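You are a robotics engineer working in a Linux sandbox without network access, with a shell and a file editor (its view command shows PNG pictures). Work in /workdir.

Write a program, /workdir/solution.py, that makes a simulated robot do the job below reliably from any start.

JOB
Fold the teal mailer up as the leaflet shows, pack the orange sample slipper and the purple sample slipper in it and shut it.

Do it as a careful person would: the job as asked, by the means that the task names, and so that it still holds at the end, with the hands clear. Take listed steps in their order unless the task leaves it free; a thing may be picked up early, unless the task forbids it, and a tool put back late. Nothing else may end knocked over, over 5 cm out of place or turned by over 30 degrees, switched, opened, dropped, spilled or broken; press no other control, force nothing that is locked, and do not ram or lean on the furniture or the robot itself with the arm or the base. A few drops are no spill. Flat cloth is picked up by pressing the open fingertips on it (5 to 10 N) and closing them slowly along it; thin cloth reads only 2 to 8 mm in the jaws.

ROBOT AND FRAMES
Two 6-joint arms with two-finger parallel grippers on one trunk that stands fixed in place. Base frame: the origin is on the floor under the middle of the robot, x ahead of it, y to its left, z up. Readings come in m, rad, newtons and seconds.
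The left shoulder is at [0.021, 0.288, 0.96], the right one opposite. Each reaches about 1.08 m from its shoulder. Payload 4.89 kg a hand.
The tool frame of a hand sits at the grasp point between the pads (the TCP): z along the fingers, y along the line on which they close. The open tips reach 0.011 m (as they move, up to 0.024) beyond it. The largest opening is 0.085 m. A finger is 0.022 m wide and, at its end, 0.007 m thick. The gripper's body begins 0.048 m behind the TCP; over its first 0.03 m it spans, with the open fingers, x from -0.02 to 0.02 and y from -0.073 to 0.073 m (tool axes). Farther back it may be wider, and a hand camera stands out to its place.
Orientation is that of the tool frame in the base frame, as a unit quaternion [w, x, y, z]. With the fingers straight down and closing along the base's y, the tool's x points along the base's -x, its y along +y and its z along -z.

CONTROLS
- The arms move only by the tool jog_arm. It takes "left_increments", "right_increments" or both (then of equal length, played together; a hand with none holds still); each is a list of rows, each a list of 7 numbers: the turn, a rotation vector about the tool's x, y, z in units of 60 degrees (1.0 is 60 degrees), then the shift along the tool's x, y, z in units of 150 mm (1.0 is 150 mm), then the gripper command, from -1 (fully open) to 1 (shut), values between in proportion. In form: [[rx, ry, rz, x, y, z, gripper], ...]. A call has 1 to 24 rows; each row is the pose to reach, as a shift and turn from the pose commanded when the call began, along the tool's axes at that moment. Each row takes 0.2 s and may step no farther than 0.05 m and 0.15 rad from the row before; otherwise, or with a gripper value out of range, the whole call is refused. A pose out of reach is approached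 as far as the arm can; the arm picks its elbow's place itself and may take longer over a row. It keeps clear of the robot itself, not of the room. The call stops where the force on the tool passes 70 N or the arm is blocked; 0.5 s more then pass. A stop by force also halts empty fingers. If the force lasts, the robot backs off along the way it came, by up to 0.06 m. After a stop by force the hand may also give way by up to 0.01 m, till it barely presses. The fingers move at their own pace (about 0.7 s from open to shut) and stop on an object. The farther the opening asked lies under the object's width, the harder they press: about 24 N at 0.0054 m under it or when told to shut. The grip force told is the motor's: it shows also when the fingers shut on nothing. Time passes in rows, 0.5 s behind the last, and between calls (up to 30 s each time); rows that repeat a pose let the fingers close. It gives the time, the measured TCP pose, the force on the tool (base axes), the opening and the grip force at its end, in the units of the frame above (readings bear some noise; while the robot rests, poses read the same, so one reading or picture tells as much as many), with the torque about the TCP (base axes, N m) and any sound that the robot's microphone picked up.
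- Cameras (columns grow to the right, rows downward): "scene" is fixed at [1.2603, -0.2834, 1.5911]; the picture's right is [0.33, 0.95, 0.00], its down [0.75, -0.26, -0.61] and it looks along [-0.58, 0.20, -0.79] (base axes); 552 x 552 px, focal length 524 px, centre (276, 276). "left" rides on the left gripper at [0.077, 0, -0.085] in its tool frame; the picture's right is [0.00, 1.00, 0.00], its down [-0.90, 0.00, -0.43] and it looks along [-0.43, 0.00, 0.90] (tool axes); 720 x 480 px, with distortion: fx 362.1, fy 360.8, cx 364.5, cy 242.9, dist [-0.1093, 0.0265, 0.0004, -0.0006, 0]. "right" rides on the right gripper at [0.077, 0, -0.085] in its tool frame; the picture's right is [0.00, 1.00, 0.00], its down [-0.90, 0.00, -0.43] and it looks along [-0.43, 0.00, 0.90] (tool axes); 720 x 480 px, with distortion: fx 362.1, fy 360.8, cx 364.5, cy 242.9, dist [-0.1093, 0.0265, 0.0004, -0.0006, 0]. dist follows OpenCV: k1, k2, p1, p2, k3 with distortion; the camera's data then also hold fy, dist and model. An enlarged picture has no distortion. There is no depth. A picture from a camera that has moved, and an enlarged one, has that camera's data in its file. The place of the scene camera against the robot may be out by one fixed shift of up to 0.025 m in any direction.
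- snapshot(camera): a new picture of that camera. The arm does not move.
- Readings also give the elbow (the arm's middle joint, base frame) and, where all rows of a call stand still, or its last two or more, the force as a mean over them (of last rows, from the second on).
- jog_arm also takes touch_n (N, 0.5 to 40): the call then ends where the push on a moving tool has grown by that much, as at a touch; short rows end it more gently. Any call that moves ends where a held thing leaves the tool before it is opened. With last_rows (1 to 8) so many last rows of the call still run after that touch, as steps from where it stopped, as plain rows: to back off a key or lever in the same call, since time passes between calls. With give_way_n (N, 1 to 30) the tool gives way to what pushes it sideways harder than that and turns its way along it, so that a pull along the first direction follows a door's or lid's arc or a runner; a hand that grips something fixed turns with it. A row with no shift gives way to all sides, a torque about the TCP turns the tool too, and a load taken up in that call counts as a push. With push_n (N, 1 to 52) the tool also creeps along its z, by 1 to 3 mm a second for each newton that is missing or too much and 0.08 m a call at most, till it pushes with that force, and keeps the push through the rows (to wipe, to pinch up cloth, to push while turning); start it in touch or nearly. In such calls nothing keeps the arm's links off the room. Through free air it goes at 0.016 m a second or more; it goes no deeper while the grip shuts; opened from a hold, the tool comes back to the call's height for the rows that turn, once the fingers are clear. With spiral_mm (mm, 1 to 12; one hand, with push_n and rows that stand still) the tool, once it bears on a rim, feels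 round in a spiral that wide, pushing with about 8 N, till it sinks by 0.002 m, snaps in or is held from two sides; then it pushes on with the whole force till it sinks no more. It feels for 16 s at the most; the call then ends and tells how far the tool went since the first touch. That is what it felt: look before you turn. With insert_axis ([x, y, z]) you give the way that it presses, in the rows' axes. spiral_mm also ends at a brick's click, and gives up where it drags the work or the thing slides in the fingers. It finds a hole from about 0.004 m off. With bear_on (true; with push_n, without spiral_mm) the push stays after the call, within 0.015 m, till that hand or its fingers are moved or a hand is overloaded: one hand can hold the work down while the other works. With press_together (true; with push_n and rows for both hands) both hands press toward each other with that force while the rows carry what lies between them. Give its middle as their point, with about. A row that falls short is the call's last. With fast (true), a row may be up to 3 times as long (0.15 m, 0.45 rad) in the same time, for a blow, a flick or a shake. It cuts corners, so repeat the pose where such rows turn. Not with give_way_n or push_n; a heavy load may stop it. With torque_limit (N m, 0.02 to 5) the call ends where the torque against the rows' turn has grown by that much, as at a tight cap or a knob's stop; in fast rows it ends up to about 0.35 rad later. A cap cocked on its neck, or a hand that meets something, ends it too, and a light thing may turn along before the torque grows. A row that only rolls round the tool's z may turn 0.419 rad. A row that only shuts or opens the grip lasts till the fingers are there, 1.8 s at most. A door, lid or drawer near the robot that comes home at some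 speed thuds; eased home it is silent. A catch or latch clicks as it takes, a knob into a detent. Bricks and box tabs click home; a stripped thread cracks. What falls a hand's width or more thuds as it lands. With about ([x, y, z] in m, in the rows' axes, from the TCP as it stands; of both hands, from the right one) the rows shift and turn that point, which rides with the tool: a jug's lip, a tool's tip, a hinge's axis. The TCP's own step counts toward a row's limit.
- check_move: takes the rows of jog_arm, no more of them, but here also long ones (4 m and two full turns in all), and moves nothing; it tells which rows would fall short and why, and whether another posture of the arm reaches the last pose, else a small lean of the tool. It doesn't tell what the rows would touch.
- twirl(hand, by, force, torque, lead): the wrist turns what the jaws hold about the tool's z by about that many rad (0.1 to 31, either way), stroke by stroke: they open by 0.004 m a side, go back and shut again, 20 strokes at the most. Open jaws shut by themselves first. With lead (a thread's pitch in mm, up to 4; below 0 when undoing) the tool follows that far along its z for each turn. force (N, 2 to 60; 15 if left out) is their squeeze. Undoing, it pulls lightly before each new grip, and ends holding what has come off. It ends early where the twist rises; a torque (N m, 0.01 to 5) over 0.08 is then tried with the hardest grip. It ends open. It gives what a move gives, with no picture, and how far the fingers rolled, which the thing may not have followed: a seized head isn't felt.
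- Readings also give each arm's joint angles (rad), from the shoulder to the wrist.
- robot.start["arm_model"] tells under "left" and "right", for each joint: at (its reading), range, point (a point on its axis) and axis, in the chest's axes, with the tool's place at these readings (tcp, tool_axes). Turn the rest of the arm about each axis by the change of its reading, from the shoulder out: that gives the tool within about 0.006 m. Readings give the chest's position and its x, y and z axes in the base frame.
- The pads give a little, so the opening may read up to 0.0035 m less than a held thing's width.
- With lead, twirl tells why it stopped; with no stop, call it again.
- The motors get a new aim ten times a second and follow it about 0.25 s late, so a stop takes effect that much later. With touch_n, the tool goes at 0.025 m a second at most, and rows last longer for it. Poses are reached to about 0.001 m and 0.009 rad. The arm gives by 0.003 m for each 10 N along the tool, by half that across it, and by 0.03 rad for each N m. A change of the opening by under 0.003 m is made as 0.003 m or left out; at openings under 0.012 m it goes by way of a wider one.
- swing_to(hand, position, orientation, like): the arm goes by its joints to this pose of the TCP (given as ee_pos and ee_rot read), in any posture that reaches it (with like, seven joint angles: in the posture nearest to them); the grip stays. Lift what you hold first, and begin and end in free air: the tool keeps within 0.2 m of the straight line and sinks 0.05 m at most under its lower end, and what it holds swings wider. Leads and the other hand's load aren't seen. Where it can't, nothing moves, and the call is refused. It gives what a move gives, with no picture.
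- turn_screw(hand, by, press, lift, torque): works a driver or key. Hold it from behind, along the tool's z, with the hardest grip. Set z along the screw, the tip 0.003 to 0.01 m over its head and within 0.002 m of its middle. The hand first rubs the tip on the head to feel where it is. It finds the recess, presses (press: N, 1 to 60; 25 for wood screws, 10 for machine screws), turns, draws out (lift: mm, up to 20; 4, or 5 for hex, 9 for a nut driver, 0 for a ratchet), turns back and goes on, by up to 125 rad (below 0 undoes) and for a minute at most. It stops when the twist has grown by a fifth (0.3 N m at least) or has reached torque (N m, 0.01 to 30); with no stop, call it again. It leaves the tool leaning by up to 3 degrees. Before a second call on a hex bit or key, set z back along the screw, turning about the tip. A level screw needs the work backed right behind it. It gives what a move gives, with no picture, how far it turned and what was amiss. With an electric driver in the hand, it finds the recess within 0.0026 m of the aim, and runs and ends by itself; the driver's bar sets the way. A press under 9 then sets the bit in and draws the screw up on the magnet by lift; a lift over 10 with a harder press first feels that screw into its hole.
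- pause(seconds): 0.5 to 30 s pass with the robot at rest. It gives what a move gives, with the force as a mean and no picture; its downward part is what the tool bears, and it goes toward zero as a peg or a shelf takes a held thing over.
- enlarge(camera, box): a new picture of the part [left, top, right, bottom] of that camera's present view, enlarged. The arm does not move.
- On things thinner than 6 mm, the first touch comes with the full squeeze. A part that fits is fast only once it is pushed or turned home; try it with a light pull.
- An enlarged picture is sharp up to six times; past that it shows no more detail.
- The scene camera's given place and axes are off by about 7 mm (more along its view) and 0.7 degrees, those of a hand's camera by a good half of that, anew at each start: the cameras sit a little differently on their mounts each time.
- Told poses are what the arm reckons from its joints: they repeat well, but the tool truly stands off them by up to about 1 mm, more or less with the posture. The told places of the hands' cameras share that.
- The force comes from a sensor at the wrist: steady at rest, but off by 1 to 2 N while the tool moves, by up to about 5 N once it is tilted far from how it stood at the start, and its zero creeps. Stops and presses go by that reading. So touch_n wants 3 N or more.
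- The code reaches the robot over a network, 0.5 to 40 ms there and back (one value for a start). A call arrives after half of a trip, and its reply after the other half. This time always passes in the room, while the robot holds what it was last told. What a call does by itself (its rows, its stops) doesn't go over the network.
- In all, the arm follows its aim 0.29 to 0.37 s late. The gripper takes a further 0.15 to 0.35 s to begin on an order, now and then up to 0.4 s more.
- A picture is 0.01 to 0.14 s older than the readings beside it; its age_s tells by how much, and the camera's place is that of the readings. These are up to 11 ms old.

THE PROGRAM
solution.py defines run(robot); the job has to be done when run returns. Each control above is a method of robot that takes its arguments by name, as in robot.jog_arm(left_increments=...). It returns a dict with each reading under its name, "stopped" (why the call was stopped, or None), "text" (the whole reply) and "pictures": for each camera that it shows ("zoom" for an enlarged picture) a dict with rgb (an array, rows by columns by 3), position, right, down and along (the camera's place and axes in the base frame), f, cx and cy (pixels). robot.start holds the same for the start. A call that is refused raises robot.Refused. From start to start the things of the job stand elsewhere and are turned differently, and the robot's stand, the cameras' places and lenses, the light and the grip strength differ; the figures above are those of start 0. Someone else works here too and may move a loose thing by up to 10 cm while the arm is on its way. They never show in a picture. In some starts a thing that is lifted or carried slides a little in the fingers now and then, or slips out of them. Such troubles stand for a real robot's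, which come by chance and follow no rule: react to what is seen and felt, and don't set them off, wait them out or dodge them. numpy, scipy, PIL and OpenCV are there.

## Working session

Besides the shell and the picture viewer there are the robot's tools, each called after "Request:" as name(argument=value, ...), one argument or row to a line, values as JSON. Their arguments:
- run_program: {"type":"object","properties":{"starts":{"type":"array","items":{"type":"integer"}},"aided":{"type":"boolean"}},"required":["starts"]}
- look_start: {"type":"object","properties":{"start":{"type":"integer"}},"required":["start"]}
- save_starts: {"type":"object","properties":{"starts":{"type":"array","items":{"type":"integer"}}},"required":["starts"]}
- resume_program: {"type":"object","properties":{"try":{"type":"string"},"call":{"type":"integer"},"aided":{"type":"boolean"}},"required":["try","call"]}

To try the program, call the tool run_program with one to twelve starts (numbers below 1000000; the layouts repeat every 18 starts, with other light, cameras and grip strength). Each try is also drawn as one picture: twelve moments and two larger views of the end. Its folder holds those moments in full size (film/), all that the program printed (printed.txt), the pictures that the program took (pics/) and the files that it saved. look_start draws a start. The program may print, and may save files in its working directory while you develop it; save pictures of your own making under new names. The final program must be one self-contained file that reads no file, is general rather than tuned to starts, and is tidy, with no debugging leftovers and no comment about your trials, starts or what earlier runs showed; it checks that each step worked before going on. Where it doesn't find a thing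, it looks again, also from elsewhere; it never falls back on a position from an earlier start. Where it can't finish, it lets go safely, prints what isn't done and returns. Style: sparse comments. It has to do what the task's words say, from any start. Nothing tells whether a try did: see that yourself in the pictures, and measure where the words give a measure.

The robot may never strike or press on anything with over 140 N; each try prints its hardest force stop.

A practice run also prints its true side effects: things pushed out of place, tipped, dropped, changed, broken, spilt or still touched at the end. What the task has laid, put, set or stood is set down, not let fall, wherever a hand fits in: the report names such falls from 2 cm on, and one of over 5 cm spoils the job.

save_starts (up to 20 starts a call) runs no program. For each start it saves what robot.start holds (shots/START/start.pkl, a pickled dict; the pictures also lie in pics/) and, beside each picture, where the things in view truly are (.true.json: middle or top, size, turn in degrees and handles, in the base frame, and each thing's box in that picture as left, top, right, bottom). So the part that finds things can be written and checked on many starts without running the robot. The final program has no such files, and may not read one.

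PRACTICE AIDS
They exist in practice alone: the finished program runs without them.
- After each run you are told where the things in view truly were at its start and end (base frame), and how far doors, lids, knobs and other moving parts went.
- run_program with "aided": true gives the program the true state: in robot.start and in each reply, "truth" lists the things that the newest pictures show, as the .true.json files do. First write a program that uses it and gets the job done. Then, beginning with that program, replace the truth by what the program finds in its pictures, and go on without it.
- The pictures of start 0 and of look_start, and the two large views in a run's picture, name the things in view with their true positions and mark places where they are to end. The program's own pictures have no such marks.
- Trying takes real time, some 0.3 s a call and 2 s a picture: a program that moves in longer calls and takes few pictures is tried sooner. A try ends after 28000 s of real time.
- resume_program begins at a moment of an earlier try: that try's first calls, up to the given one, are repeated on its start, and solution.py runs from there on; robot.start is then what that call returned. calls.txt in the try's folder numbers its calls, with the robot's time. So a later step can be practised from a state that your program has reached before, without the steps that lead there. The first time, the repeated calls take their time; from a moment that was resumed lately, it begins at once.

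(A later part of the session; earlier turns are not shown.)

```bash
cd /workdir; cat src/b_motion.py; cat src/g_steps.py
```

```text
from a_geometry import *


SLIPPER_HALF = np.array([69.5, 27.5])
SOLE = np.array([(k * x, k * y * side, z) for side in (-1, 1) for k, z in ((0.96, 1), (1, 14)) for x, y in (
    (-69, 5), (-65, 14), (-55, 21), (-40, 23), (28, 27), (50, 24), (60, 19), (66, 12), (69, 3))])
STRAP = np.array([(x, half * cos(a), 14 + rise * sin(a)) for x, half, rise in ((-8, 24, 0), (8, 26, 27), (54, 22, 10))
                  for a in range(0, 181, 20)])
LEAFLET_WIDTH, LEAFLET_HEIGHT, LEAFLET_SLOPE = 420.0, 265.0, 62.0
TABLE_WIDTH = 770.0


def slipper_gap(T, points):
    p = np.abs((points - T[:3, 3]) @ T[:3, :3] - [0, 0, 21]) - [*SLIPPER_HALF - 12, 9]
    return length(p.clip(0)) - 12


def gap_between(balls, others):
    balls, others = balls.reshape(-1, 4), others.reshape(-1, 4)
    return (cdist(balls[:, :3], others[:, :3]) - others[:, 3] - balls[:, 3:]).min()


class World:
    """What is known of the table and the things on it. The leaflet's frame lies under its front edge."""

    def __init__(self):
        self.box, self.folds = np.eye(4), dict.fromkeys(PANELS, 0.0)
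        self.leaflet, self.corner, self.slippers = None, None, {}

    @property
    def table(self):
        return self.box[2, 3]

    def over_base(self, point, margin=0):
        return bool(outside(PANELS["base"][3], apply(np.linalg.inv(self.box), point)[:2]) < margin)

    def at_mailer(self, T):
        """Whether a slipper in this place lies in the mailer or leans on it."""
        return self.over_base(T[:3, 3], 10 if is_level(T) else 80)

    def in_box(self, name):
        return apply(np.linalg.inv(self.box) @ self.slippers[name], np.vstack([SOLE, STRAP]))

    def packed(self, name):
        return (np.abs(self.in_box(name)) < [HALF_X + 3, HALF_Y + 12, WALL + 10]).all()

    def clear_of_lid(self, name):
        points = self.in_box(name)
        return np.abs(points[:, 0]).max() < WING_X + 4 and points[:, 1].min() > 4 - HALF_Y and points[:, 2].max() < WALL

    def move_box(self, box):
        for name in filter(self.packed, self.slippers):
            self.slippers[name] = box @ np.linalg.inv(self.box) @ self.slippers[name]
        self.box = box

    def room_distance(self, points):
        p = apply(np.linalg.inv(self.leaflet), points)
        face = p[..., 2] * cos(LEAFLET_SLOPE) - p[..., 1] * sin(LEAFLET_SLOPE)
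        leaflet = np.hypot(np.maximum(np.maximum(face, p[..., 2] - LEAFLET_HEIGHT), -p[..., 1]).clip(0),
                           (np.abs(p[..., 0]) - LEAFLET_WIDTH / 2).clip(0))
        wall = TABLE_WIDTH + 20 - apply(np.linalg.inv(self.corner), points)[..., 1]
        beam = np.hypot((points[..., 0] - 180).clip(0), (points[..., 2] - 810).clip(0))
        post = length(points[..., :2] - [20, 0]) - 35
        return np.minimum.reduce([leaflet, wall, beam, post])

    def slipper_distance(self, points, skip=()):
        return np.minimum.reduce([np.full(points.shape[:-1], 1e3)] + [
            slipper_gap(T, points) for name, T in self.slippers.items() if name not in skip])

    def things_distance(self, points, folds=None, skip=()):
        nearest = np.minimum(points[..., 2] - self.table, self.slipper_distance(points, skip))
        local = apply(np.linalg.inv(self.box), points)
        near = length(local - [0, 40, 0]) < 400
        if "box" not in skip:
            card = card_distance(local[near], panel_frames(folds or self.folds), skip)
            nearest[near] = np.minimum(nearest[near], card)
        return nearest

    def support(self, points):
        """How far points lie inside the table's free edges."""
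        return apply(np.linalg.inv(self.corner), points)[..., :2].min(-1)


class Motion:
    """Moves the hands. Poses are given in the base frame."""

    def __init__(self, robot):
        self.robot, self.reading, self.world = robot, robot.start, World()
        chest = np.array(robot.start["chest position"]) * 1000
        self.arms = {h: Arm(robot.start["arm_model"][h], chest) for h in HANDS}
        self.aim = {h: self.measured(h) for h in HANDS}
        self.random, self.clicks = np.random.default_rng(0), 0

    def call(self, name, **arguments):
        reply = getattr(self.robot, name)(**arguments)
        self.clicks += reply["text"].partition("heard")[2].count("click")
        if "left_ee_pos" in reply:
            self.reading = reply
        return reply

    def tool(self, h):
        w, x, y, z = self.reading[h + "_ee_rot"]
        return frame(np.array(self.reading[h + "_ee_pos"]) * 1000, Rotation.from_quat([x, y, z, w]).as_matrix())

    def width(self, h):
        return float(np.clip(self.reading[h + "_width"] * 1000, 0, 85))

    def holding(self, h):
        return self.width(h) > self.aim[h][6] + 0.8 and self.reading[h + "_grasp_force"] > 2.5

    def measured(self, h):
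        T, width = self.tool(h), self.width(h)
        return pose_from_axes(T[:3, 3] + T[:3, 2] * finger_length(width), T[:3, :3], width)

    def force(self, h):
        return np.array(self.reading.get(h + "_mean force", self.reading[h + "_ft_force"]))

    def rows(self, paths, step, degrees):
        """Cuts the hands' paths, which have as many poses each, into rows of like timing."""
        full = {}
        for h, path in paths.items():
            full[h] = np.vstack([self.aim[h], path])
            full[h][:, 5] = np.unwrap(full[h][:, 5], period=360)
        counts = 1
        for path in full.values():
            shift, turned = np.diff(tcp_of(path)[0], axis=0), np.diff(path[:, 3:6], axis=0)
            angle = length(turned[:, :2]) + np.abs(turned[:, 2])
            counts = np.maximum(counts, np.ceil(np.maximum(length(shift) / step, angle / degrees) - 1e-6))
        return {h: np.concatenate([a + (b - a) * (np.arange(1, n + 1) / n)[:, None]
                                   for a, b, n in zip(path[:-1], path[1:], counts)]) for h, path in full.items()}

    def play(self, paths, step=40, degrees=7.5, rest=0, loose=False, **options):
        """Runs the paths and tells whether a touch ended them. With loose, what slides out of the fingers may go."""
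        rows = {h: np.vstack([r] + [r[-1]] * rest) for h, r in self.rows(paths, step, degrees).items()}
        count = len(rows[next(iter(rows))])
        for first in range(0, count, 24):
            increments = {}
            for h in rows:
                part = rows[h][first:first + 24]
                (tcp, R), (tcp0, R0) = tcp_of(part), tcp_of(self.aim[h])
                increments[h + "_increments"] = np.c_[
                    Rotation.from_matrix(R0.T @ R).as_rotvec() / (np.pi / 3), (tcp - tcp0) @ R0 / 150,
                    np.clip(1 - 2 * part[:, 6] / 85, -1, 1)].tolist()
            reply = self.call("jog_arm", **increments, **options)
            self.aim.update({h: r[first:first + 24][-1] for h, r in rows.items()})
            why = reply["stopped"] or "out of reach" * ("out of reach" in reply["text"])
            if why:
                wanted = dict(self.aim)
                for h in HANDS:
                    self.adopt(h)
                if "as much as was asked" in why:
                    return True
                if "left the tool" not in why or not (loose or any(map(self.holding, rows))):
                    raise Trouble(f"a move was stopped ({why})")
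                done = first + int(re.search(r"\d+", why)[0])
                remaining = {h: rows[h][min(done, count - 1):] if h in rows else wanted[h][None] for h in HANDS}
                return self.play(remaining, step, degrees, 0, loose and count > 1, **options)
        return False

    def adopt(self, h):
        """Takes the place where the hand stands for the one that it was sent to."""
        p, width = self.measured(h), self.aim[h][6]
        self.aim[h] = moved(p, tool_axes(p)[:, 2] * (finger_length(width) - finger_length(p[6])), width)

    def go(self, h, *path, **options):
        return self.play({h: np.vstack(path)}, **options)

    def shift(self, h, by=(0, 0, 0), width=None, **options):
        return self.go(h, moved(self.aim[h], by, width), **options)

    def clearance(self, h, path, other=None, folds=None, skip=(), blunt=False):
        """For each pose: the least room left round the arm, in mm; negative if it cannot be taken."""
        spare, roll, balls = self.arms[h].solve(path)
        centres, radii = balls[..., :3], balls[..., 3]
        theirs = self.arms[OTHER[h]].solve(self.aim[OTHER[h]] if other is None else other)[2][0]
        arms = (cdist(centres.reshape(-1, 3), theirs[:, :3]) - theirs[:, 3]).min(1).reshape(radii.shape)
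        room = self.world.room_distance(centres) - radii
        things = self.world.things_distance(centres, folds, skip) - radii
        if blunt:
            things[(radii < 8.5) & (centres[..., 2] < self.world.table + 30)] += 15
        return np.minimum.reduce([room.min(1) - 10, things.min(1), (arms - radii).min(1) - 10, spare,
                                  (171 - np.abs(roll)) * 3])

    def ease(self, h, path, skip=()):
        """Like clearance, but without regard to the mailer and the other arm."""
        spare, roll, balls = self.arms[h].solve(path)
        centres = balls[..., :3]
        room = np.minimum(self.world.room_distance(centres) - 15, self.world.slipper_distance(centres, skip))
        return np.minimum.reduce([(room - balls[..., 3]).min(1), spare - 8, (166 - np.abs(roll)) * 3])

    def slack(self, h, way, margin, **options):
        """By how much a way keeps more than this margin of room round the arm. Less will do near its ends."""
        dense = resample(np.c_[way[:, :5], np.unwrap(way[:, 5], period=360), way[:, 6]], 12, 6)
        if np.abs(self.arms[h].solve(dense)[1]).max() > 174:
            return -np.inf
        gone, room = np.r_[0, np.cumsum(length(np.diff(dense[:, :6], axis=0)))], self.clearance(h, dense, **options)
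        near_ends = np.minimum(room[0] + 0.15 * gone, room[-1] + 0.15 * (gone[-1] - gone)) - 3
        return (room - np.minimum(near_ends, margin)).min()

    def route(self, h, goal, skip=(), margin=22):
        """Finds a way through free air: back out, cross over at some height, and go in."""
        start = self.aim[h]
        if self.clearance(h, goal, skip=skip)[0] < -6:
            raise NoWay(f"the {h} hand has no room at its goal")

        def legs(p, height, along_tool, out):
            way = -tool_axes(p)[:, 2] if along_tool else UP
            rise = max(self.world.table + height - p[2], 0)
            first = moved(p, way * min(rise / way[2], out))
            return [first, moved(first, UP * max(self.world.table + height - first[2], 0))]

        def candidates():
            for height in (0, 45, 100, 160, 230, 300):
                for a, b in ((0, 0), (1, 1), (0, 1), (1, 0))[:4 if height else 1]:
                    yield legs(start, height, a, 90), legs(goal, height, b, 90), None
            for _ in range(150):
                height, a, b = self.random.uniform(20, 330), *self.random.integers(0, 2, 2)
                first, last = (legs(p, height, k, self.random.uniform(20, 150)) for p, k in ((start, a), (goal, b)))
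                for leg in (first, last):
                    leg[1] = moved(leg[1], np.r_[self.random.normal(0, 50, 2), 0])
                yield first, last, np.r_[self.random.normal(0, 80, 2), self.random.uniform(0, 60)]
            for _ in range(100):
                stoop = np.r_[self.random.normal(0, 130, 2), -abs(goal[2] - start[2]) / 2]
                yield [start, start], [goal, goal], stoop

        best, near = (-np.inf, None), wrap(goal[5] - start[5])
        for first, last, detour in candidates():
            for turned in (near, near - 360 * np.sign(near)):
                tail = np.vstack([last[::-1], goal])
                tail[:, 5] = start[5] + turned
                middle = (first[1] + tail[0]) / 2
                if detour is not None:
                    middle = moved(middle, detour) * [1, 1, 1, 0.3, 0.3, 1, 1]
                way = resample(np.vstack([start, *first, middle, tail]), 1e9, 90)
                best = max(best, (self.slack(h, way, margin, skip=skip), way), key=lambda found: found[0])
            if best[0] >= 0:
                break
        if best[0] < -margin / 2:
            raise NoWay(f"no free way for the {h} hand")
        way = best[1]
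        return way[np.r_[True, length(np.diff(way, axis=0)) > 1e-6]]

    def travel(self, h, goal, skip=()):
        self.go(h, self.route(h, goal, skip), rest=1)
        if length(tcp_of(self.measured(h))[0] - tcp_of(self.aim[h])[0]) > 3:
            self.adopt(h)
            self.go(h, goal, step=10, rest=1)
from f_sight import *


SWAYS = ({"front": 94, "back": 98}, {"front": 82, "back": 82})


def inside(sx):
    return [(sx * x, y) for x in (0, 20, 40) for y in (-25, -10, 5)]


def beside(sx):
    return [(sx * x, y) for x in (145, 158) for y in (-25, -10)]


def side_work():
    return np.vstack([side_edge(1).path(70), roll_path(), seating_path()])


class Folding(Sight):
    """The folds. The hand h works on the mailer's side of the same name while the other one holds it."""

    def on(self, path, h="right"):
        return carried(self.world.box, mirrored(path, SIGN[h]))

    def felt(self, h, zero):
        return (self.force(h) - zero) @ self.world.box[:3, :3]

    def nudge(self, h, by, width=None, **options):
        self.shift(h, self.world.box[:3, :3] @ by, width, **options)

    def expect(self, h, **folds):
        self.world.folds.update({f"{h} {name}".replace("_", " "): angle for name, angle in folds.items()})

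    def best_hold(self, h, spots, work, states):
        """The pose for holding the card down that leaves most room, also to the other hand on its path."""
        leans = [(0, 0)] + [(lean, towards) for lean in (12, 22, 32) for towards in range(0, 360, 45)]
        poses = np.array([pose([x, y, 0], camera, *lean) for x, y in spots for camera in range(0, 360, 45)
                          for lean in leans])
        poses[:, 2] = CARD + np.abs(tool_axes(poses)[:, 2, :2]) @ [11, 4.5]
        room = np.minimum(22.0, self.world.support(self.on(poses)[:, :3]) - 15)
        for state in states:
            k = room > 0
            if k.any():
                room[k] = np.minimum(room[k], self.clearance(
                    h, self.on(poses[k]), None, {**self.world.folds, **state}, ("base",), True))
        theirs = self.arms[OTHER[h]].solve(resample(work, 30, 20))[2].reshape(-1, 4)
        theirs, best = theirs[theirs[:, 3] > 8.5], (-np.inf, poses[0])
        room -= length(poses[:, 3:5]) / 10
        for i in np.argsort(-room):
            if room[i] <= max(best[0], -5):
                break
            gap = gap_between(self.arms[h].solve(self.on(poses[i]))[2], theirs) - 5
            best = max(best, (min(room[i], gap), poses[i]), key=lambda found: found[0])
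        return best[1], best[0]

    def hold(self, h, spots, force, work, states=({},)):
        p, room = self.best_hold(h, spots, work, states)
        if room < -3:
            raise Trouble("no room to hold the mailer down")
        self.press(h, self.on(p), force)

    def press(self, h, p, force):
        """Presses on the card with the shut fingertips, without pushing it sideways."""
        self.travel(h, moved(p, UP * 8))
        self.confirm()
        zero = self.force(h)
        self.nudge(h, -UP * (8.5 + force / 4), step=6)
        for _ in range(5):
            f = self.felt(h, zero)
            if length(f[:2]) < 2.5 and abs(f[2] - force) < 0.1 * force + 1:
                return
            self.nudge(h, np.r_[f[:2] / 3, np.clip((f[2] - force) / 2.1, -9, 9)], step=6)
        if abs(self.felt(h, zero)[2] - force) > 0.3 * force:
            raise Trouble("the card is not held down")

    def let_go(self, h):
        p = self.aim[h].copy()
        p[:3] = self.measured(h)[:3]
        self.go(h, moved(p, UP * 2), moved(p, UP * 12), step=8)

    def bite(self, h, touch, normal, force):
        """Feels for the table beside a card's edge, then creeps against the edge until it presses with this force."""
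        self.travel(h, moved(touch, normal * 7 + UP * 9))
        zero = self.force(h)
        self.shift(h, -UP * 11, step=5, rest=1)
        self.shift(h, UP * max(self.force(h)[2] - zero[2] - 1.5, 0) / 2.6 - normal * 3.5, step=4, rest=1)
        sliding, f = self.force(h), 0
        while f < force and (touch - self.aim[h])[:3] @ normal < 4 + force / 1.5:
            self.shift(h, -normal * np.clip((force - f) / 2.5, 1, 1.5 if f < 2 else 3))
            f = (self.force(h) - sliding) @ normal
        if f < 0.4 * force:
            raise Trouble("the card's edge is not where it was seen")
        return zero

    def lift_edge(self, h, edge, force, stops, bowing=0):
        """Carries a flap's free edge up by friction, pressing it towards its crease all the way."""
        last, reach = edge.state(self.world.folds)
        if last < 2:
            last, reach = 0, edge.reach
        touch = edge.finger(last, reach)
        zero = self.bite(h, self.on(touch), self.world.box[:3, :3] @ edge.normal, force - 1)
        offset = apply(np.linalg.inv(self.world.box), self.aim[h][:3]) - touch[:3]
        reach, offset = reach + offset @ edge.out, offset - edge.out * (offset @ edge.out)
        for a in [a for a in stops if a > last + 2]:
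            f, before = self.felt(h, zero), reach
            if f @ edge.normal < 0.2 * force * cos(last):
                raise Trouble("the flap slipped off the finger")
            wanted = min(force, np.interp(last, [20, 45], [force, 7]))
            reach -= np.clip((wanted - f @ (edge.normal * cos(last) + UP * sin(last))) / 2.8, -0.6, 1.5)
            reach -= bowing * (a - last) * np.interp(a, [0, 20, 46, 60], [0, 1, 1, 0])
            angles = np.union1d(np.linspace(last, a, int(np.ceil((a - last) / 5)) + 1), edge.hand_over.clip(last, a))
            way = [edge.finger(b, np.interp(b, [last, a], [before, reach])) for b in angles[1:]]
            self.go(h, self.on(moved(way, offset)), step=6, degrees=3)
            last = a
        return reach

    def overfold(self, h, path, first):
        """Folds a wall right over, as far as it goes, so that it springs back to upright."""
        self.travel(h, self.on(path([first]), h)[0])
        zero = self.force(h)
        self.go(h, self.on(path(np.arange(first, 156, 5.0)), h), step=18, rest=1)
        for a in range(160, 201, 5):
            self.go(h, self.on(path([a]), h), step=4)
            if self.felt(h, zero)[2] > (30 if self.measured(h)[2] < self.world.table + 17 else 48):
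                break
        self.go(h, self.on(path(np.arange(a, 60, -5.0)), h), step=25)

    def drag(self, h, finger, goal):
        """Slides the flat blank along under one fingertip."""
        self.give_room(h, resample([self.on(finger), carried(goal, finger)], 50))
        self.press(h, self.on(finger), 33)
        self.shift(h, (goal - self.world.box)[:3, 3], step=15, rest=1)
        self.world.box = goal
        self.let_go(h)

    def fold_front(self, h):
        edge = front_edge(SIGN[h])
        work = np.vstack([self.on(edge.path(55)), self.on(front_path(np.arange(20, 181, 20.0)), h)])
        self.hold(OTHER[h], [(x, y) for x in (-15, 15) for y in (22, 34)], 44, work, ({}, {"front": 160}))
        if self.world.folds["front"] < 17:
            self.lift_edge(h, edge, 15, (9, 35, 55))
            self.nudge(h, edge.out * 45, step=20)
            self.world.folds["front"] = 22
        self.overfold(h, front_path, min(self.world.folds["front"] - 6, 55))
        self.nudge(h, [0, -20, 20])
        self.world.folds["front"] = 88
        for side in HANDS:
            self.expect(side, front_ear=-41)
        self.let_go(OTHER[h])

    def carry(self, h, grip, stops):
        """Takes the mailer by its front wall and slides it through these places."""
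        path = [carried(B, grip) for B in stops]
        self.give_room(h, path)
        self.travel(h, self.on(moved(grip, [0, -45 * cos(self.world.folds["front"]), 0], 45)))
        self.go(h, self.on(grip), rest=4)
        if not CARD / 2 < self.width(h) < 2 * CARD:
            raise Trouble("the front wall is not between the fingers")
        try:
            self.go(h, path, step=15, degrees=4, rest=1)
        finally:
            self.world.move_box(stops[np.argmin(length((np.array(path) - self.aim[h])[:, :3]))])
        self.shift(h, width=40, rest=3, loose=True)
        self.shift(h, UP * 50)

    def lift_back(self, h):
        """Raises the back wall by a wing. The finger eases off early, or the lid's crease would give way instead."""
        edge = back_edge(SIGN[h])
        self.hold(OTHER[h], [(SIGN[h] * x, y) for x in (25, 45) for y in (-15, 0)], 34, self.on(edge.path(85)),
                  ({}, {"back": 85, "lid": 12}))
        reach = self.lift_edge(h, edge, 4.5, (5, 8, 11))
        angles = np.linspace(max(edge.state(self.world.folds)[0], 11), 85, 16)
        path = self.on([edge.finger(a, reach + min((a - angles[0]) / 8, 2)) for a in angles])
        self.go(h, path[1:], step=10)
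        self.go(h, path[angles > 27][::-1], step=20)
        self.nudge(h, edge.normal * 25)
        self.world.folds["back"] = 30
        self.let_go(OTHER[h])

    def fold_back(self, h):
        first = min(LID_END.state(self.world.folds)[0] - 3.5, 70)
        states = [{"back": a, "left back ear": e, "right back ear": e}
                  for a, e in ((90, 0), (120, 0), (140, -20), (160, -75))]
        self.hold(OTHER[h], beside(-SIGN[h]), 35, self.on(back_path(np.arange(first, 181, 15.0)), h), states)
        self.overfold(h, back_path, first)
        self.nudge(h, UP * 40)
        self.world.folds.update(back=92, front=85)
        for side in HANDS:
            self.expect(side, back_ear=-41)
        self.let_go(OTHER[h])

    def fold_ears(self, h):
        self.hold(OTHER[h], inside(-SIGN[h]), 22, self.on(np.vstack([ear_path(1), ear_path(-1)]), h), SWAYS)
        for name, sy in ((h + " back ear", 1), (h + " front ear", -1)):
            if self.world.folds[name] < 80:
                path = self.on(ear_path(sy), h)
                self.travel(h, path[0])
                self.go(h, path, step=15, rest=2)
                self.go(h, path[:-8:-1], moved(path[-8], UP * 45), step=20)
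                self.world.folds[name] = 88
        self.let_go(OTHER[h])

    def stand_walls(self, h):
        """Eases the front and back walls in as far as their creases will let them stay."""
        front, back = self.on([pose([50, y, 45], 270) for y in (-110, -77.5)], h), self.on(upright_path(), h)
        self.hold(OTHER[h], beside(-SIGN[h]), 15, np.vstack([front, back]), SWAYS)
        self.travel(h, front[0])
        self.go(h, front, front[0], step=12)
        self.travel(h, back[0])
        self.go(h, back, step=20, rest=2)
        self.go(h, moved(back[-3], UP * 20), moved(back[-3], UP * 50))
        self.world.folds.update(front=90, back=88)
        self.let_go(OTHER[h])

    def raise_side(self, h):
        edge = side_edge(SIGN[h])
        reach = self.lift_edge(h, edge, 5, (3, 7, 11, 15, 20, 25, 31, 38, 46), 0.11)
        path = self.on([moved(edge.finger(a, reach), -UP * np.interp(a, [46, 65], [0, 10])) for a in range(50, 76, 5)])
        self.go(h, path, step=12, rest=2)
        self.go(h, path[::-1], step=20)
        self.nudge(h, [SIGN[h] * 50, 0, 0])
        self.expect(h, wall=27, strip=6, inner=2)

    def roll_side(self, h):
        """Rolls the inner wall over and down, and rocks the pinched walls until the tabs find their slots."""
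        def pinch(width, lean, asked=0):
            return self.on(pose([102 - width / 2, 0, 14 + width / 2 * sin(lean)], 270, lean, 0, asked), h)

        path = self.on(roll_path(self.world.folds[h + " strip"] + self.world.folds[h + " inner"] > 70), h)
        self.travel(h, path[0])
        self.nudge(OTHER[h], UP * 7)
        self.go(h, path[:-4], step=15)
        self.go(h, path[-4:], step=8, loose=True)
        self.go(h, pinch(29, 0, 29), rest=1, loose=True)
        for lean in (0, 0, 9, 0, 6, -1, 4, 0):
            width = self.width(h)
            self.go(h, pinch(max(width - 5, 11), lean, (width - 9) * (width > 21.5)), degrees=3, rest=2, loose=True)
        self.shift(h, width=14, rest=2, loose=True)
        if not self.clicks:
            path = self.on(seating_path(), h)
            self.go(h, path, step=7, rest=2, loose=True)
            self.go(h, path[0], step=7, loose=True)
        for width in (17, 30):
            self.shift(h, width=width, rest=2, loose=True)
        self.nudge(h, UP * 55)

    def fold_side(self, h):
        self.hold(OTHER[h], inside(-SIGN[h]), 30, self.on(side_work(), h), SWAYS)
        if side_edge(SIGN[h]).state(self.world.folds)[0] < 22:
            self.raise_side(h)
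        self.clicks = 0
        self.roll_side(h)
        ridge = self.on(pose([97, 0, 68], 270), h)
        self.go(h, moved(ridge, UP * 12), rest=3)
        self.go(h, moved(ridge, -UP * 12), step=6, rest=1)
        self.go(h, moved(ridge, UP * 12))
        self.expect(h, **dict.fromkeys(("wall", "strip", "inner"), 90 if self.clicks else 50))
        self.let_go(OTHER[h])

    def fold_wing(self, h):
        self.press(OTHER[h], self.on(WALL_TOP, h), 28)
        path = self.on(wing_path(), h)
        self.travel(h, path[0])
        self.go(h, path, step=12, rest=2)
        self.go(h, path[:-9:-1], step=20)
        self.nudge(h, [SIGN[h] * 30, -10, 20])
        self.expect(h, wing=90)
        self.let_go(OTHER[h])

    def back_up(self, h):
        """Stands the other hand behind the back wall, so that the mailer cannot slide away."""
        self.travel(OTHER[h], self.on(moved(BACKSTOP, [0, 12, 0]), h))
        self.confirm()
        self.go(OTHER[h], self.on(BACKSTOP, h))

    def fold_tuck(self, h):
        folds = self.world.folds
        self.back_up(h)
        path = self.on(tuck_path(folds["back"], folds["lid"], folds["tuck"]), h)
        self.travel(h, path[0])
        zero = self.force(h)
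        self.go(h, path[1:3], step=8, rest=1)
        if folds["tuck"] < 15 and self.felt(h, zero)[2] < 2:
            raise Trouble("the tuck flap's edge is not under the finger")
        self.go(h, path[3:], step=8, rest=1)
        self.go(h, path[:-8:-1], moved(path[-7], UP * 40), step=15)
        folds.update(lid=15, tuck=57)
        self.nudge(OTHER[h], [0, 15, 10])

    def shut_lid(self, h):
        self.back_up(h)
        path = self.on(shutting_path(self.world.folds["lid"]), h)
        self.travel(h, moved(path[0], UP * 10), ("lid", "tuck"))
        for p in path:
            self.go(h, p, step=8, loose=True)
        self.nudge(h, -UP * 9, step=4)
        self.nudge(h, UP * 30, width=0)
        self.go(h, self.on(moved(LID_TOP, UP * 30)), rest=1)
        zero = self.force(h)
        self.go(h, self.on([moved(LID_TOP, UP * z) for z in (4, -7)]), step=6, rest=1)
        if self.felt(h, zero)[2] > 3:
            self.world.folds.update(lid=90, tuck=90)
        self.nudge(h, UP * 60)
        self.nudge(OTHER[h], [0, 15, 10])
```

```bash
cd /workdir; cat src/i_pack.py; cat dev/t34.py; grep -n "LID_TOP\|^WALL\|WING_X\|HALF_Y *=\|HALF_X *=" src/*.py
```

```text
from h_plan import *


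SLOTS = ((16, 32), (12, -29))
FOOTBED = grid(np.linspace(-55, 55, 5), (-13, 13), [15]).reshape(-1, 3)
OVER_WALL = 85
HEIGHTS = ((20, 42), (62, OVER_WALL))
STRAYS = (np.eye(4), placed(10, 12, 0, 5), placed(0, -12, 0, -5))
GATES = [[(0, -130)], [(195, -26)], [(-195, -26)]] + [
    [(sx * 195, -26), (sx * x, 5), (sx * x, 135)] for x in (240, 270) for sx in (1, -1)]


def squeezed(grip):
    """A grip with the opening that holds the soft slipper firmly but does not squash it out of the fingers."""
    return moved(grip, width=np.interp(grip[6], [30, 60, 64, 82], [9, 32, 33, 37]))


def released(grip):
    return moved(grip, width=np.maximum(grip[..., 6] - 12, 26))


def far_off(h):
    return pose([200, -SIGN[h] * 800, 1400], 180)


class Packing(Planning):
    """Moves the slippers."""

    def __init__(self, robot):
        super().__init__(robot)
        self.dead_ends, self.retaken, self.failed_grips = [], [], []

    def grip_ease(self, h, name, place, grips):
        poses = carried(place, grips)
        near = np.vstack([poses, backed(poses, 45), moved(poses, UP * 20)])
        room = self.clearance(h, near[:2 * len(poses)], far_off(OTHER[h]), skip=(name, "base"), blunt=True)
        return np.r_[room, self.ease(h, near, SLIPPERS) + 6].reshape(5, -1).min(0)

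    def ways_out(self, place, height, stay):
        """Ways from a place to where a slipper hangs free: at this height, or over the mailer if it stays there."""
        box, level = self.world.box, self.world.table
        x, y, z = (np.linalg.inv(box) @ place)[:3, 3]

        def at(xy, rise):
            return placed(*apply(box, [*xy, 0])[:2], level + rise, yaw_of(place))

        if not self.world.at_mailer(place):
            return [[at((x, y), max(height, z + 18))]]
        high = max(OVER_WALL, z + 18)
        overs = [[frame(UP * (high - z)) @ place, at((x, -26), high)]]
        if is_level(place) and self.world.slipper_distance(apply(box, [0, -26, 25])) > 10:
            overs.insert(0, [at((x, y), 50), at((0, -23), 50), at((0, -26), high)])
        return overs if stay else [over + [at(gate[0], high)] + [at(xy, height) for xy in gate]
                                   for over in overs for gate in GATES]

    def way_to_bring(self, name, h, grip, start, goal, height):
        """The hand's way with a slipper, and apart from that its way into the mailer. Low ways keep over the table."""
        world, arm, alone = self.world, self.arms[h], {"other": far_off(OTHER[h]), "skip": (name,)}
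        least = min(45, *world.support([start[:3, 3], goal[:3, 3]]) - 5) if height < OVER_WALL else -np.inf

        def poses(places):
            return np.array([carried(T, grip) for T in places])

        def free(places):
            middles = np.array([T[:3, 3] for T in places])
            return (world.support(middles).min() > least and arm.solve(poses(places))[0].min() > 0
                    and self.clearance(h, poses(places), **alone)[1:].min(initial=0) > -3
                    and self.slack(h, poses(places), 10, **alone) >= 0)

        stay = world.at_mailer(start) and world.at_mailer(goal)
        if stay and is_level(start):
            places = [frame(UP * 18) @ T for T in (start, goal)]
            if free(places):
                return poses(places), poses(places[1:])
        outs, backs = (list(filter(free, self.ways_out(T, height, stay))) for T in (start, goal))
        for bulge, pace, out, back in itertools.product(BULGES[:13], (1.5, 0.6), outs, backs):
            places = between(out[-1], back[-1], 12, 160 * bulge, pace)
            if np.abs(np.diff(arm.solve(poses(places))[1])).max() > 180:
                places = between(out[-1], back[-1], 12, 160 * bulge, pace, True)
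            if free(places):
                return poses(out[:-1] + places), poses(back[::-1])
        return None

    @contextlib.contextmanager
    def loaded(self, h, grip):
        (tcp, R), arm = tcp_of(grip), self.arms[h]
        arm.load = np.c_[(FOOTBED - tcp) @ R, np.full(len(FOOTBED), 15)]
        yield
        arm.load = arm.load[:0]

    def best_move(self, name, start, goals, heights):
        """The hand, grip, goal and way with which a slipper is best taken from its start to one of these goals."""
        grips, costs = slipper_grips(not is_level(start), on_side(start))
        costs += 5 * sum(length((grips - failed)[:, :5]) < 8 for failed in self.failed_grips[1:])
        start, options = footing(start), []
        for h in HANDS:
            taking = np.minimum(self.grip_ease(h, name, start, grips), 10)
            for goal, turned in itertools.product(goals, (False, True)):
                k = np.flatnonzero((taking > 1) & ((grips[:, 5] > 135) == turned))
                if len(k):
                    ease = np.minimum(taking[k], self.grip_ease(h, name, goal, released(grips[k])))
                    score = np.where(ease > 1, 30 + ease - costs[k], 0)
                    options.append((score.max(), h, grips[k[score.argmax()]], goal))
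        options.sort(key=lambda option: -option[0])
        for height, (score, h, grip, goal) in itertools.product(heights, options):
            with self.loaded(h, squeezed(grip)):
                legs = score > 0 and self.way_to_bring(name, h, squeezed(grip), start, goal, height)
            if legs:
                return h, grip, goal, legs
        return None

    def reach(self, name, h, grip):
        """Brings the fingers to a slipper, after a close look at it."""
        start = self.world.slippers[name]
        self.travel(h, backed(carried(footing(start), grip), 50), (name,))
        found = self.find_slipper(name, self.views(start[None, :3, 3]))
        if found is not None:
            self.world.slippers[name] = found
        if found is None or apart(found, start) > 40 or on_side(found) != on_side(start):
            raise Trouble("the slipper has been moved")
        grip = carried(footing(found), grip)
        self.go(h, backed(grip, 50), backed(grip, 12), step=12)
        self.go(h, grip, step=6, touch_n=12)

    def take(self, name, h, grip):
        self.reach(name, h, grip)
        self.failed_grips.append(grip)  # until the slipper has been set down
        self.shift(h, width=squeezed(grip)[6], rest=4, loose=True)
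        if not self.holding(h):
            raise Trouble("the slipper is not in the fingers")
        self.shift(h, UP * 18, step=12)

    def shove(self, name):
        """Opens the jaws between a slipper's strap and the mailer's wall, if that makes room for a grip."""
        start = self.world.slippers[name]
        way = (start - self.world.box)[:3, 3] @ start[:3, 0] + 22
        ease = {h: self.grip_ease(h, name, start, SHOVES).clip(None, 4) for h in HANDS}
        h = max(HANDS, key=lambda h: ease[h].max())
        if way < 5 or not is_level(start) or ease[h].max() < -2:
            return False
        finger = SHOVES[ease[h].argmax()]
        self.give_room(h, carried(start, [finger, backed(finger, 60)]))
        self.reach(name, h, finger)
        across = tool_axes(self.aim[h])[:, 1]
        spread = across * 41 / (across @ start[:3, 0])
        self.shift(h, spread / 2 - way * start[:3, 0], length(spread), step=3, rest=3, loose=True)
        self.world.slippers[name] = start @ placed(3 - way, 0, 0, 0)
        self.go(h, backed(self.aim[h], 45), step=20, loose=True)
        return True

    def set_down(self, h, level):
        """Lowers the hand until the slipper bears on something."""
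        self.shift(h, UP * (level - self.aim[h][2]), step=5, touch_n=4)
        if self.aim[h][2] > level + 12:
            self.shift(h, UP * (level - self.aim[h][2]), step=5, touch_n=8)

    def clings(self, name, rise):
        """Whether a slipper has come up with the open hand."""
        lying = self.world.slippers[name]
        fit = SlipperFit(self.views(lying[None, :3, 3]), name, apply(lying, UP * 18), self.world)
        low = climb(fit.score, lying, (8, 4, 2, 1), 50)
        high = climb(fit.score, frame(rise) @ lying, (8, 4, 2, 1), 50, False)
        return fit.score(high) > fit.score(low) + 250 and (high - low)[2, 3] > rise[2] / 2

    def release(self, name, h, grip):
        """Opens the fingers and backs out. A slipper that clings to one of them is set down again and stripped off."""
        down = moved(self.aim[h], width=released(grip)[6])
        eased = moved(down, UP * 6)
        self.shift(h, UP * 2.5, self.width(h) + 10, rest=3, loose=True)
        for _ in range(4):
            self.go(h, eased, rest=2, loose=True)
            self.go(h, backed(eased, 25), step=20, loose=True)
            if not self.clings(name, self.aim[h][:3] - down[:3]):
                break
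            self.go(h, eased, moved(down, -UP * 6), step=5, touch_n=4, loose=True)
            self.shift(h, width=down[6] + 8, rest=3, loose=True)
        self.go(h, backed(eased, 45), step=20, loose=True)

    def move_slipper(self, name, h, grip, goal, legs):
        self.give_room(h, np.vstack([backed(legs[0][0], 60), *legs]))
        self.take(name, h, grip)
        start = self.world.slippers.pop(name)
        try:
            self.go(h, legs[0], step=25, degrees=6, rest=1)
            if len(legs[1]) > 1:
                self.confirm()
                self.go(h, legs[1])
        finally:
            if self.holding(h):
                self.set_down(h, goal[2, 3] + grip[2])
        self.world.slippers[name], self.failed_grips = brought(start, goal), []
        self.release(name, h, grip)

    def move_aside(self, name, balls, heights, onwards=()):
        """A move to the nearest free place; with goals given, to one from which the slipper can go on to them."""
        start, places = self.world.slippers[name], self.free_places(name, balls)
        for place, yaw in itertools.product(places[:40:3] + places[40::7][:40], (0, 180)):
            goal = place @ placed(0, 0, 0, yaw)
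            move = all(apart(goal, T) > 40 for T in self.dead_ends) and self.best_move(name, start, [goal], heights)
            if move and (not onwards or all(self.best_move(name, brought(start, goal @ off), onwards, heights)
                                            for off in STRAYS)):
                return move
        return None

    def set_aside(self, name, balls):
        move = self.move_aside(name, balls, HEIGHTS[0]) or self.move_aside(name, balls, HEIGHTS[1])
        if not move:
            raise Trouble(f"the {name} slipper cannot be set aside")
        self.move_slipper(name, *move)

    def stowed(self, name):
        """A slipper that lies in the way of the lid or of the other one is laid anew, as far as that can be done."""
        world = self.world
        leaves_room = abs(world.in_box(name)[:, 1].mean()) > 21 or all(map(world.packed, SLIPPERS))
        return world.packed(name) and (world.clear_of_lid(name) and leaves_room or self.retaken.count(name) >= 4)

    def pack(self, name):
        """Takes a slipper to its place in the mailer, or else to where it can be gripped anew."""
        world, start = self.world, self.world.slippers[name]
        taken = [world.in_box(other)[:, 1].mean() for other in SLIPPERS if other != name and world.packed(other)]
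        slots = [SLOTS[int(taken[0] > 0)]] if taken else SLOTS if world.packed(name) or on_side(start) else SLOTS[:1]
        goals = [world.box @ placed(-x * cos(yaw), y, CARD + 0.5, yaw) for x, y in slots for yaw in (0, 180)]
        card = apply(world.box, card_outline(world.folds))
        if world.packed(name):
            goals = [min(goals, key=lambda T: apart(T, start))]
            self.retaken.append(name)
            if not self.best_move(name, start, goals, HEIGHTS[0]) and self.shove(name):
                return None
        for heights in HEIGHTS:
            move = self.best_move(name, start, goals, heights)
            if not move:
                self.dead_ends.append(start)
                move = self.move_aside(name, np.c_[card, np.full(len(card), 45)], heights, goals)
            if move:
                return self.move_slipper(name, *move)
        raise Trouble(f"the {name} slipper cannot be reached")
from data import *
S=pickle.load(open('/workdir/data/096_start236/start.pkl','rb')); D=load('096_start236/19')
class R: start=S; Refused=KeyError
b=Job(R); b.world.__dict__.update(D['after']); b.aim=D['aim']; W=b.world
goals=lambda slots:[W.box@placed(-x*cos(yaw),y,CARD+0.5,yaw) for x,y in slots for yaw in (0,180)]
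if hasattr(b,'failed_grips'):
    for k in range(7):
        m=b.best_move('orange',W.slippers['orange'],goals(SLOTS[:1]),HEIGHTS[0]); print(m and (m[0],m[1][4]),end=' ')
        if m: b.failed_grips.append(m[1])
    b.failed_grips=[]; print()
r=np.random.default_rng(1); o=''
while len(o)<60:
    T=W.box@placed(r.uniform(-22,22),r.uniform(-36,36),CARD,r.choice([0,180])+r.normal(0,12)); W.slippers['orange']=T
    if (np.abs(W.in_box('orange')[:,:2])>[93,64]).any(): continue
    o+='+' if b.best_move('orange',T,[min(goals(SLOTS),key=lambda G:apart(G,T))],HEIGHTS[0]) else '.'
print(o,o.count('+'))
src/a_geometry.py:93:HALF_X, HALF_Y = 100.5, 67.6
src/a_geometry.py:94:WALL, EAR_X, WING_X, TUCK_Y = 64.7, 97.3, 89.5, 264.0
src/a_geometry.py:110:        "lid": ("back", (0, LID_Y), 90, band(WING_X, LID_Y, TUCK_Y)),
src/a_geometry.py:114:    wing = [(WING_X, 135.5), (100, 137.5), (112, 146), (122, 156), (133, 171), (144, 191), (144, 237.5),
src/a_geometry.py:115:            (WING_X, 256.5)]
src/a_geometry.py:121:                ("wing", "lid", WING_X, wing),
src/b_motion.py:49:        return np.abs(points[:, 0]).max() < WING_X + 4 and points[:, 1].min() > 4 - HALF_Y and points[:, 2].max() < WALL
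src/c_paths.py:139:        path.append(against(apply(T, [WING_X + 33, LID_Y + 37, 0]), -T[:3, 2], np.r_[0, 0, 0, hand, 0]))
src/c_paths.py:171:WALL_TOP = pose([-35, -HALF_Y, 67.7], 270, 20, 180)
src/c_paths.py:173:LID_TOP = pose([0, -55, 68], 270)
src/g_steps.py:298:        self.go(h, self.on(moved(LID_TOP, UP * 30)), rest=1)
src/g_steps.py:300:        self.go(h, self.on([moved(LID_TOP, UP * z) for z in (4, -7)]), step=6, rest=1)
```

```bash
cd /workdir/dev; python3 ends.py 105; cat ends.py; cat t18.py; cat dry2.py | head -120
```

```text
# ends.py RUN: for each start of an unaided run, the open box before shutting and the shut box
from data import *
ims=[]
def crop(f,label):
    im=cv2.imread(f)[:,:,::-1]; l=np.log(im.astype(np.float32)+8); m=((l[...,1]-l[...,0])>0.45).astype(np.uint8)
    n,lab,st,c=cv2.connectedComponentsWithStats(cv2.dilate(m,np.ones((5,5)))); k=1+np.argmax(st[1:,4]/(1+(length(c[1:]-[360,200])/150)**2)); x,y,w,h=st[k,:4]
    o=np.ascontiguousarray(im[max(y-12,0):y+h+12,max(x-12,0):x+w+12]); cv2.putText(o,label,(2,16),0,0.6,(255,255,0),2); return o
for d in sorted(glob.glob(f'/workdir/runs/{int(sys.argv[1]):03d}_*')):
    P=sorted(glob.glob(d+'/pics/*_right.png'),key=lambda f:int(f.split('/')[-1].split('_')[0]))
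    ims+=[crop(P[-3],d.split('start')[-1]),crop(P[-1],'')]
sheet(ims,6,240,230)
# jittered dry runs of the whole job: t18.py SEED LAYOUT
from dry2 import *
class Jit(Dry):
    def survey(s,l):
        super().survey(l); r=s.rng; W=s.world
        W.corner=W.corner@placed(*r.normal(0,6,2),0,r.normal(0,1)); W.leaflet=W.leaflet@placed(*r.normal(0,5,2),0,r.normal(0,1))
        s.looks=0; s.when=r.integers(0,3); s.what=r.choice(['none','box','orange','purple'])
    def look(s):
        r=s.rng; W=s.world; s.withdraw_both()
        W.move_box(W.box@placed(*r.normal(0,1.5,2),0,r.normal(0,0.6)))
        if W.folds['left inner']>80 and W.folds['right inner']>80: W.folds.update(front=89.5+r.normal(0,1.3),back=90+r.normal(0,1.3))
        if W.folds['left inner']>80 and W.folds['left wing']<40: W.folds.update({'lid':1+r.normal(0,1.5),'tuck':r.normal(0,3),'left wing':r.normal(0,3),'right wing':r.normal(1,3)})
        if s.looks==s.when and s.what!='none':
            for _ in range(200):
                d=frame(heading(r.uniform(0,360))*r.uniform(30,100)); yaw=placed(0,0,0,r.normal(0,5))
                if s.what=='box':
                    B=d@W.box@yaw; room,sup=s.lie_of([B],W.folds)
                    if room[0]>5 and sup[0]>60: W.box=B; break
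                else:
                    T=d@W.slippers[s.what]@yaw; P=apply(T,SOLE)
                    if W.support(P).min()>10 and W.room_distance(P).min()>10 and card_distance(apply(np.linalg.inv(W.box),P),panel_frames(W.folds)).min()>10 and length(T[:2,3])<max(length(W.slippers[s.what][:2,3]),1000): W.slippers[s.what]=T; break
            s.moves.append(f'[{s.what}{d[:2,3].round()}]')
        s.looks+=1; s.withdraw_both()
    def move_slipper(s,name,*a):
        super().move_slipper(name,*a); k=0.3 if s.world.packed(name) else 1
        s.world.slippers[name]=s.world.slippers[name]@placed(*s.rng.normal(0,5*k,2),0,s.rng.normal(0,4*k))
    def come_free(s): s.moves.append('TROUBLE')
if __name__=='__main__':
    seed,i=map(int,sys.argv[1:3]); R=FakeRobot(i); R.Refused=KeyError; b=Jit(R); b.i=i; b.calls=b.t=b.pics=0; b.notes={}; b.moves=[]; t=time.time(); b.rng=np.random.default_rng(seed*100+i)
    u=b.work()
    print('FAIL' if u else 'ok',seed,i,u[:1] or '',*b.moves,f'cpu {time.time()-t:.0f}',b.notes or '',flush=True)
# kinematic dry run of the whole job: dry2.py [layouts]
from dry import *
from j_job import *
import time,traceback
CORN=pickle.load(open('/workdir/dev/corners.pkl','rb'))
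class Dry(Job):
    def who(s): return '<'.join([f.function for f in inspect.stack(0)[2:12] if f.function not in ('play','go','shift','nudge','<lambda>','step','work','<module>','withdraw_both','look','route')][:2])
    def play(s,paths,step=40,degrees=7.5,rest=0,loose=False,**o):
        rows=s.rows(paths,step,degrees); s.calls+=-(-len(next(iter(rows.values())))//24); s.t+=0.2*(len(next(iter(rows.values())))+rest)+0.5
        for h,r in rows.items():
            spare,roll,b=s.arms[h].solve(r); c,rad=b[...,:3],b[...,3]
            m={'spare':spare.min()-5,'roll':173-np.abs(roll).max(),'room':(s.world.room_distance(c)-rad).min()-12,'arms':gap_between(b,s.arms[OTHER[h]].solve(s.aim[OTHER[h]])[2])-4}
            w=s.who()
            if 'slipper' not in w and 'reach' not in w and 'shove' not in w: m['slipper']=(s.world.slipper_distance(c)-rad).min()+3
            for k,v in m.items():
                if v<0: s.notes[f'{w} {h[0]} {k}']=min(round(v),s.notes.get(f'{w} {h[0]} {k}',0))
            s.aim[h]=r[-1]
    def measured(s,h): return s.aim[h].copy() if hasattr(s,'aim') else super().measured(h)
    def width(s,h): return {0:3,32:35,37:42}.get(s.aim[h][6],s.aim[h][6]) if hasattr(s,'aim') else 85
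    def press(s,h,p,force): s.travel(h,moved(p,UP*8)); s.go(h,p)
    def bite(s,h,touch,normal,force): s.travel(h,moved(touch,normal*7+UP*9)); s.go(h,touch); s.f=force+1; s.n=normal@s.world.box[:3,:3]; return None
    def felt(s,h,zero): return s.n*s.f*1.2+UP*s.f*0.6 if zero is None else UP*30
    def best_hold(s,*a):
        p,r=super().best_hold(*a)
        if r<3: s.notes['HOLD '+s.who()]=round(r)
        return p,r
    def view(s,*a): s.pics+=1
    def masked(s,v): return []
    def look(s,*a): s.withdraw_both(); s.views()
    def find_slipper(s,name,v): return s.world.slippers[name]
    def roll_side(s,h): super().roll_side(h); s.clicks=2
    def confirm(s,*a): pass
    def clings(s,*a): return False
    def holding(s,h): return True
    def come_free(s): traceback.print_exc(limit=-4); raise SystemError
    def survey(s,l):
        T=truths(s.i); W=s.world; W.box=true_box(T); W.leaflet=true_leaflet(T['mailer leaflet']); W.corner=CORN[s.i].copy(); W.corner[2,3]=739.5
        W.slippers={c:true_slipper(T[c+' sample slipper']) for c in SLIPPERS}; s.B0=W.box
        s.W=W.corner; W.corner=None; s.play,p=(lambda P,**k:s.aim.update({h:P[h][-1] for h in P})),s.play; s.overview(*l); W.corner=s.W; del s.play; s.round_trip()
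    def carry(s,h,grip,stops): s.moves.append(f'C{h[0]}>{stops[-1][0,3]:.0f},{stops[-1][1,3]:.0f},{yaw_of(stops[-1]):.0f}'); super().carry(h,grip,stops)
    def move_slipper(s,name,h,grip,goal,legs):
        s.moves.append(f'{name[0]}{h[0]}({grip[0]:.0f},{length(grip[3:5]):.0f})>{goal[0,3]:.0f},{goal[1,3]:.0f}^{legs[0][5,2]-s.world.table-grip[2]:.0f}'); super().move_slipper(name,h,grip,goal,legs)
if __name__=='__main__':
  for i in [int(a) for a in sys.argv[1:]] or range(18):
    R=FakeRobot(i); R.Refused=KeyError; b=Dry(R); b.i=i; b.calls=b.t=b.pics=0; b.notes={}; b.moves=[]; t=time.time()
    try: print(*b.work()[:1],end="")
    except SystemError: pass
    except Trouble: traceback.print_exc(limit=-4)
    f=lambda B: f'({B[0,3]:.0f},{B[1,3]:.0f},{yaw_of(B):.0f})'
    print(i,f(b.B0),*[f(getattr(b,k)) for k in ('first_place',) if hasattr(b,k)],*b.moves,f'calls {b.calls} pics {b.pics} t {b.t:.0f} cpu {time.time()-t:.0f}',b.notes,flush=True)
```

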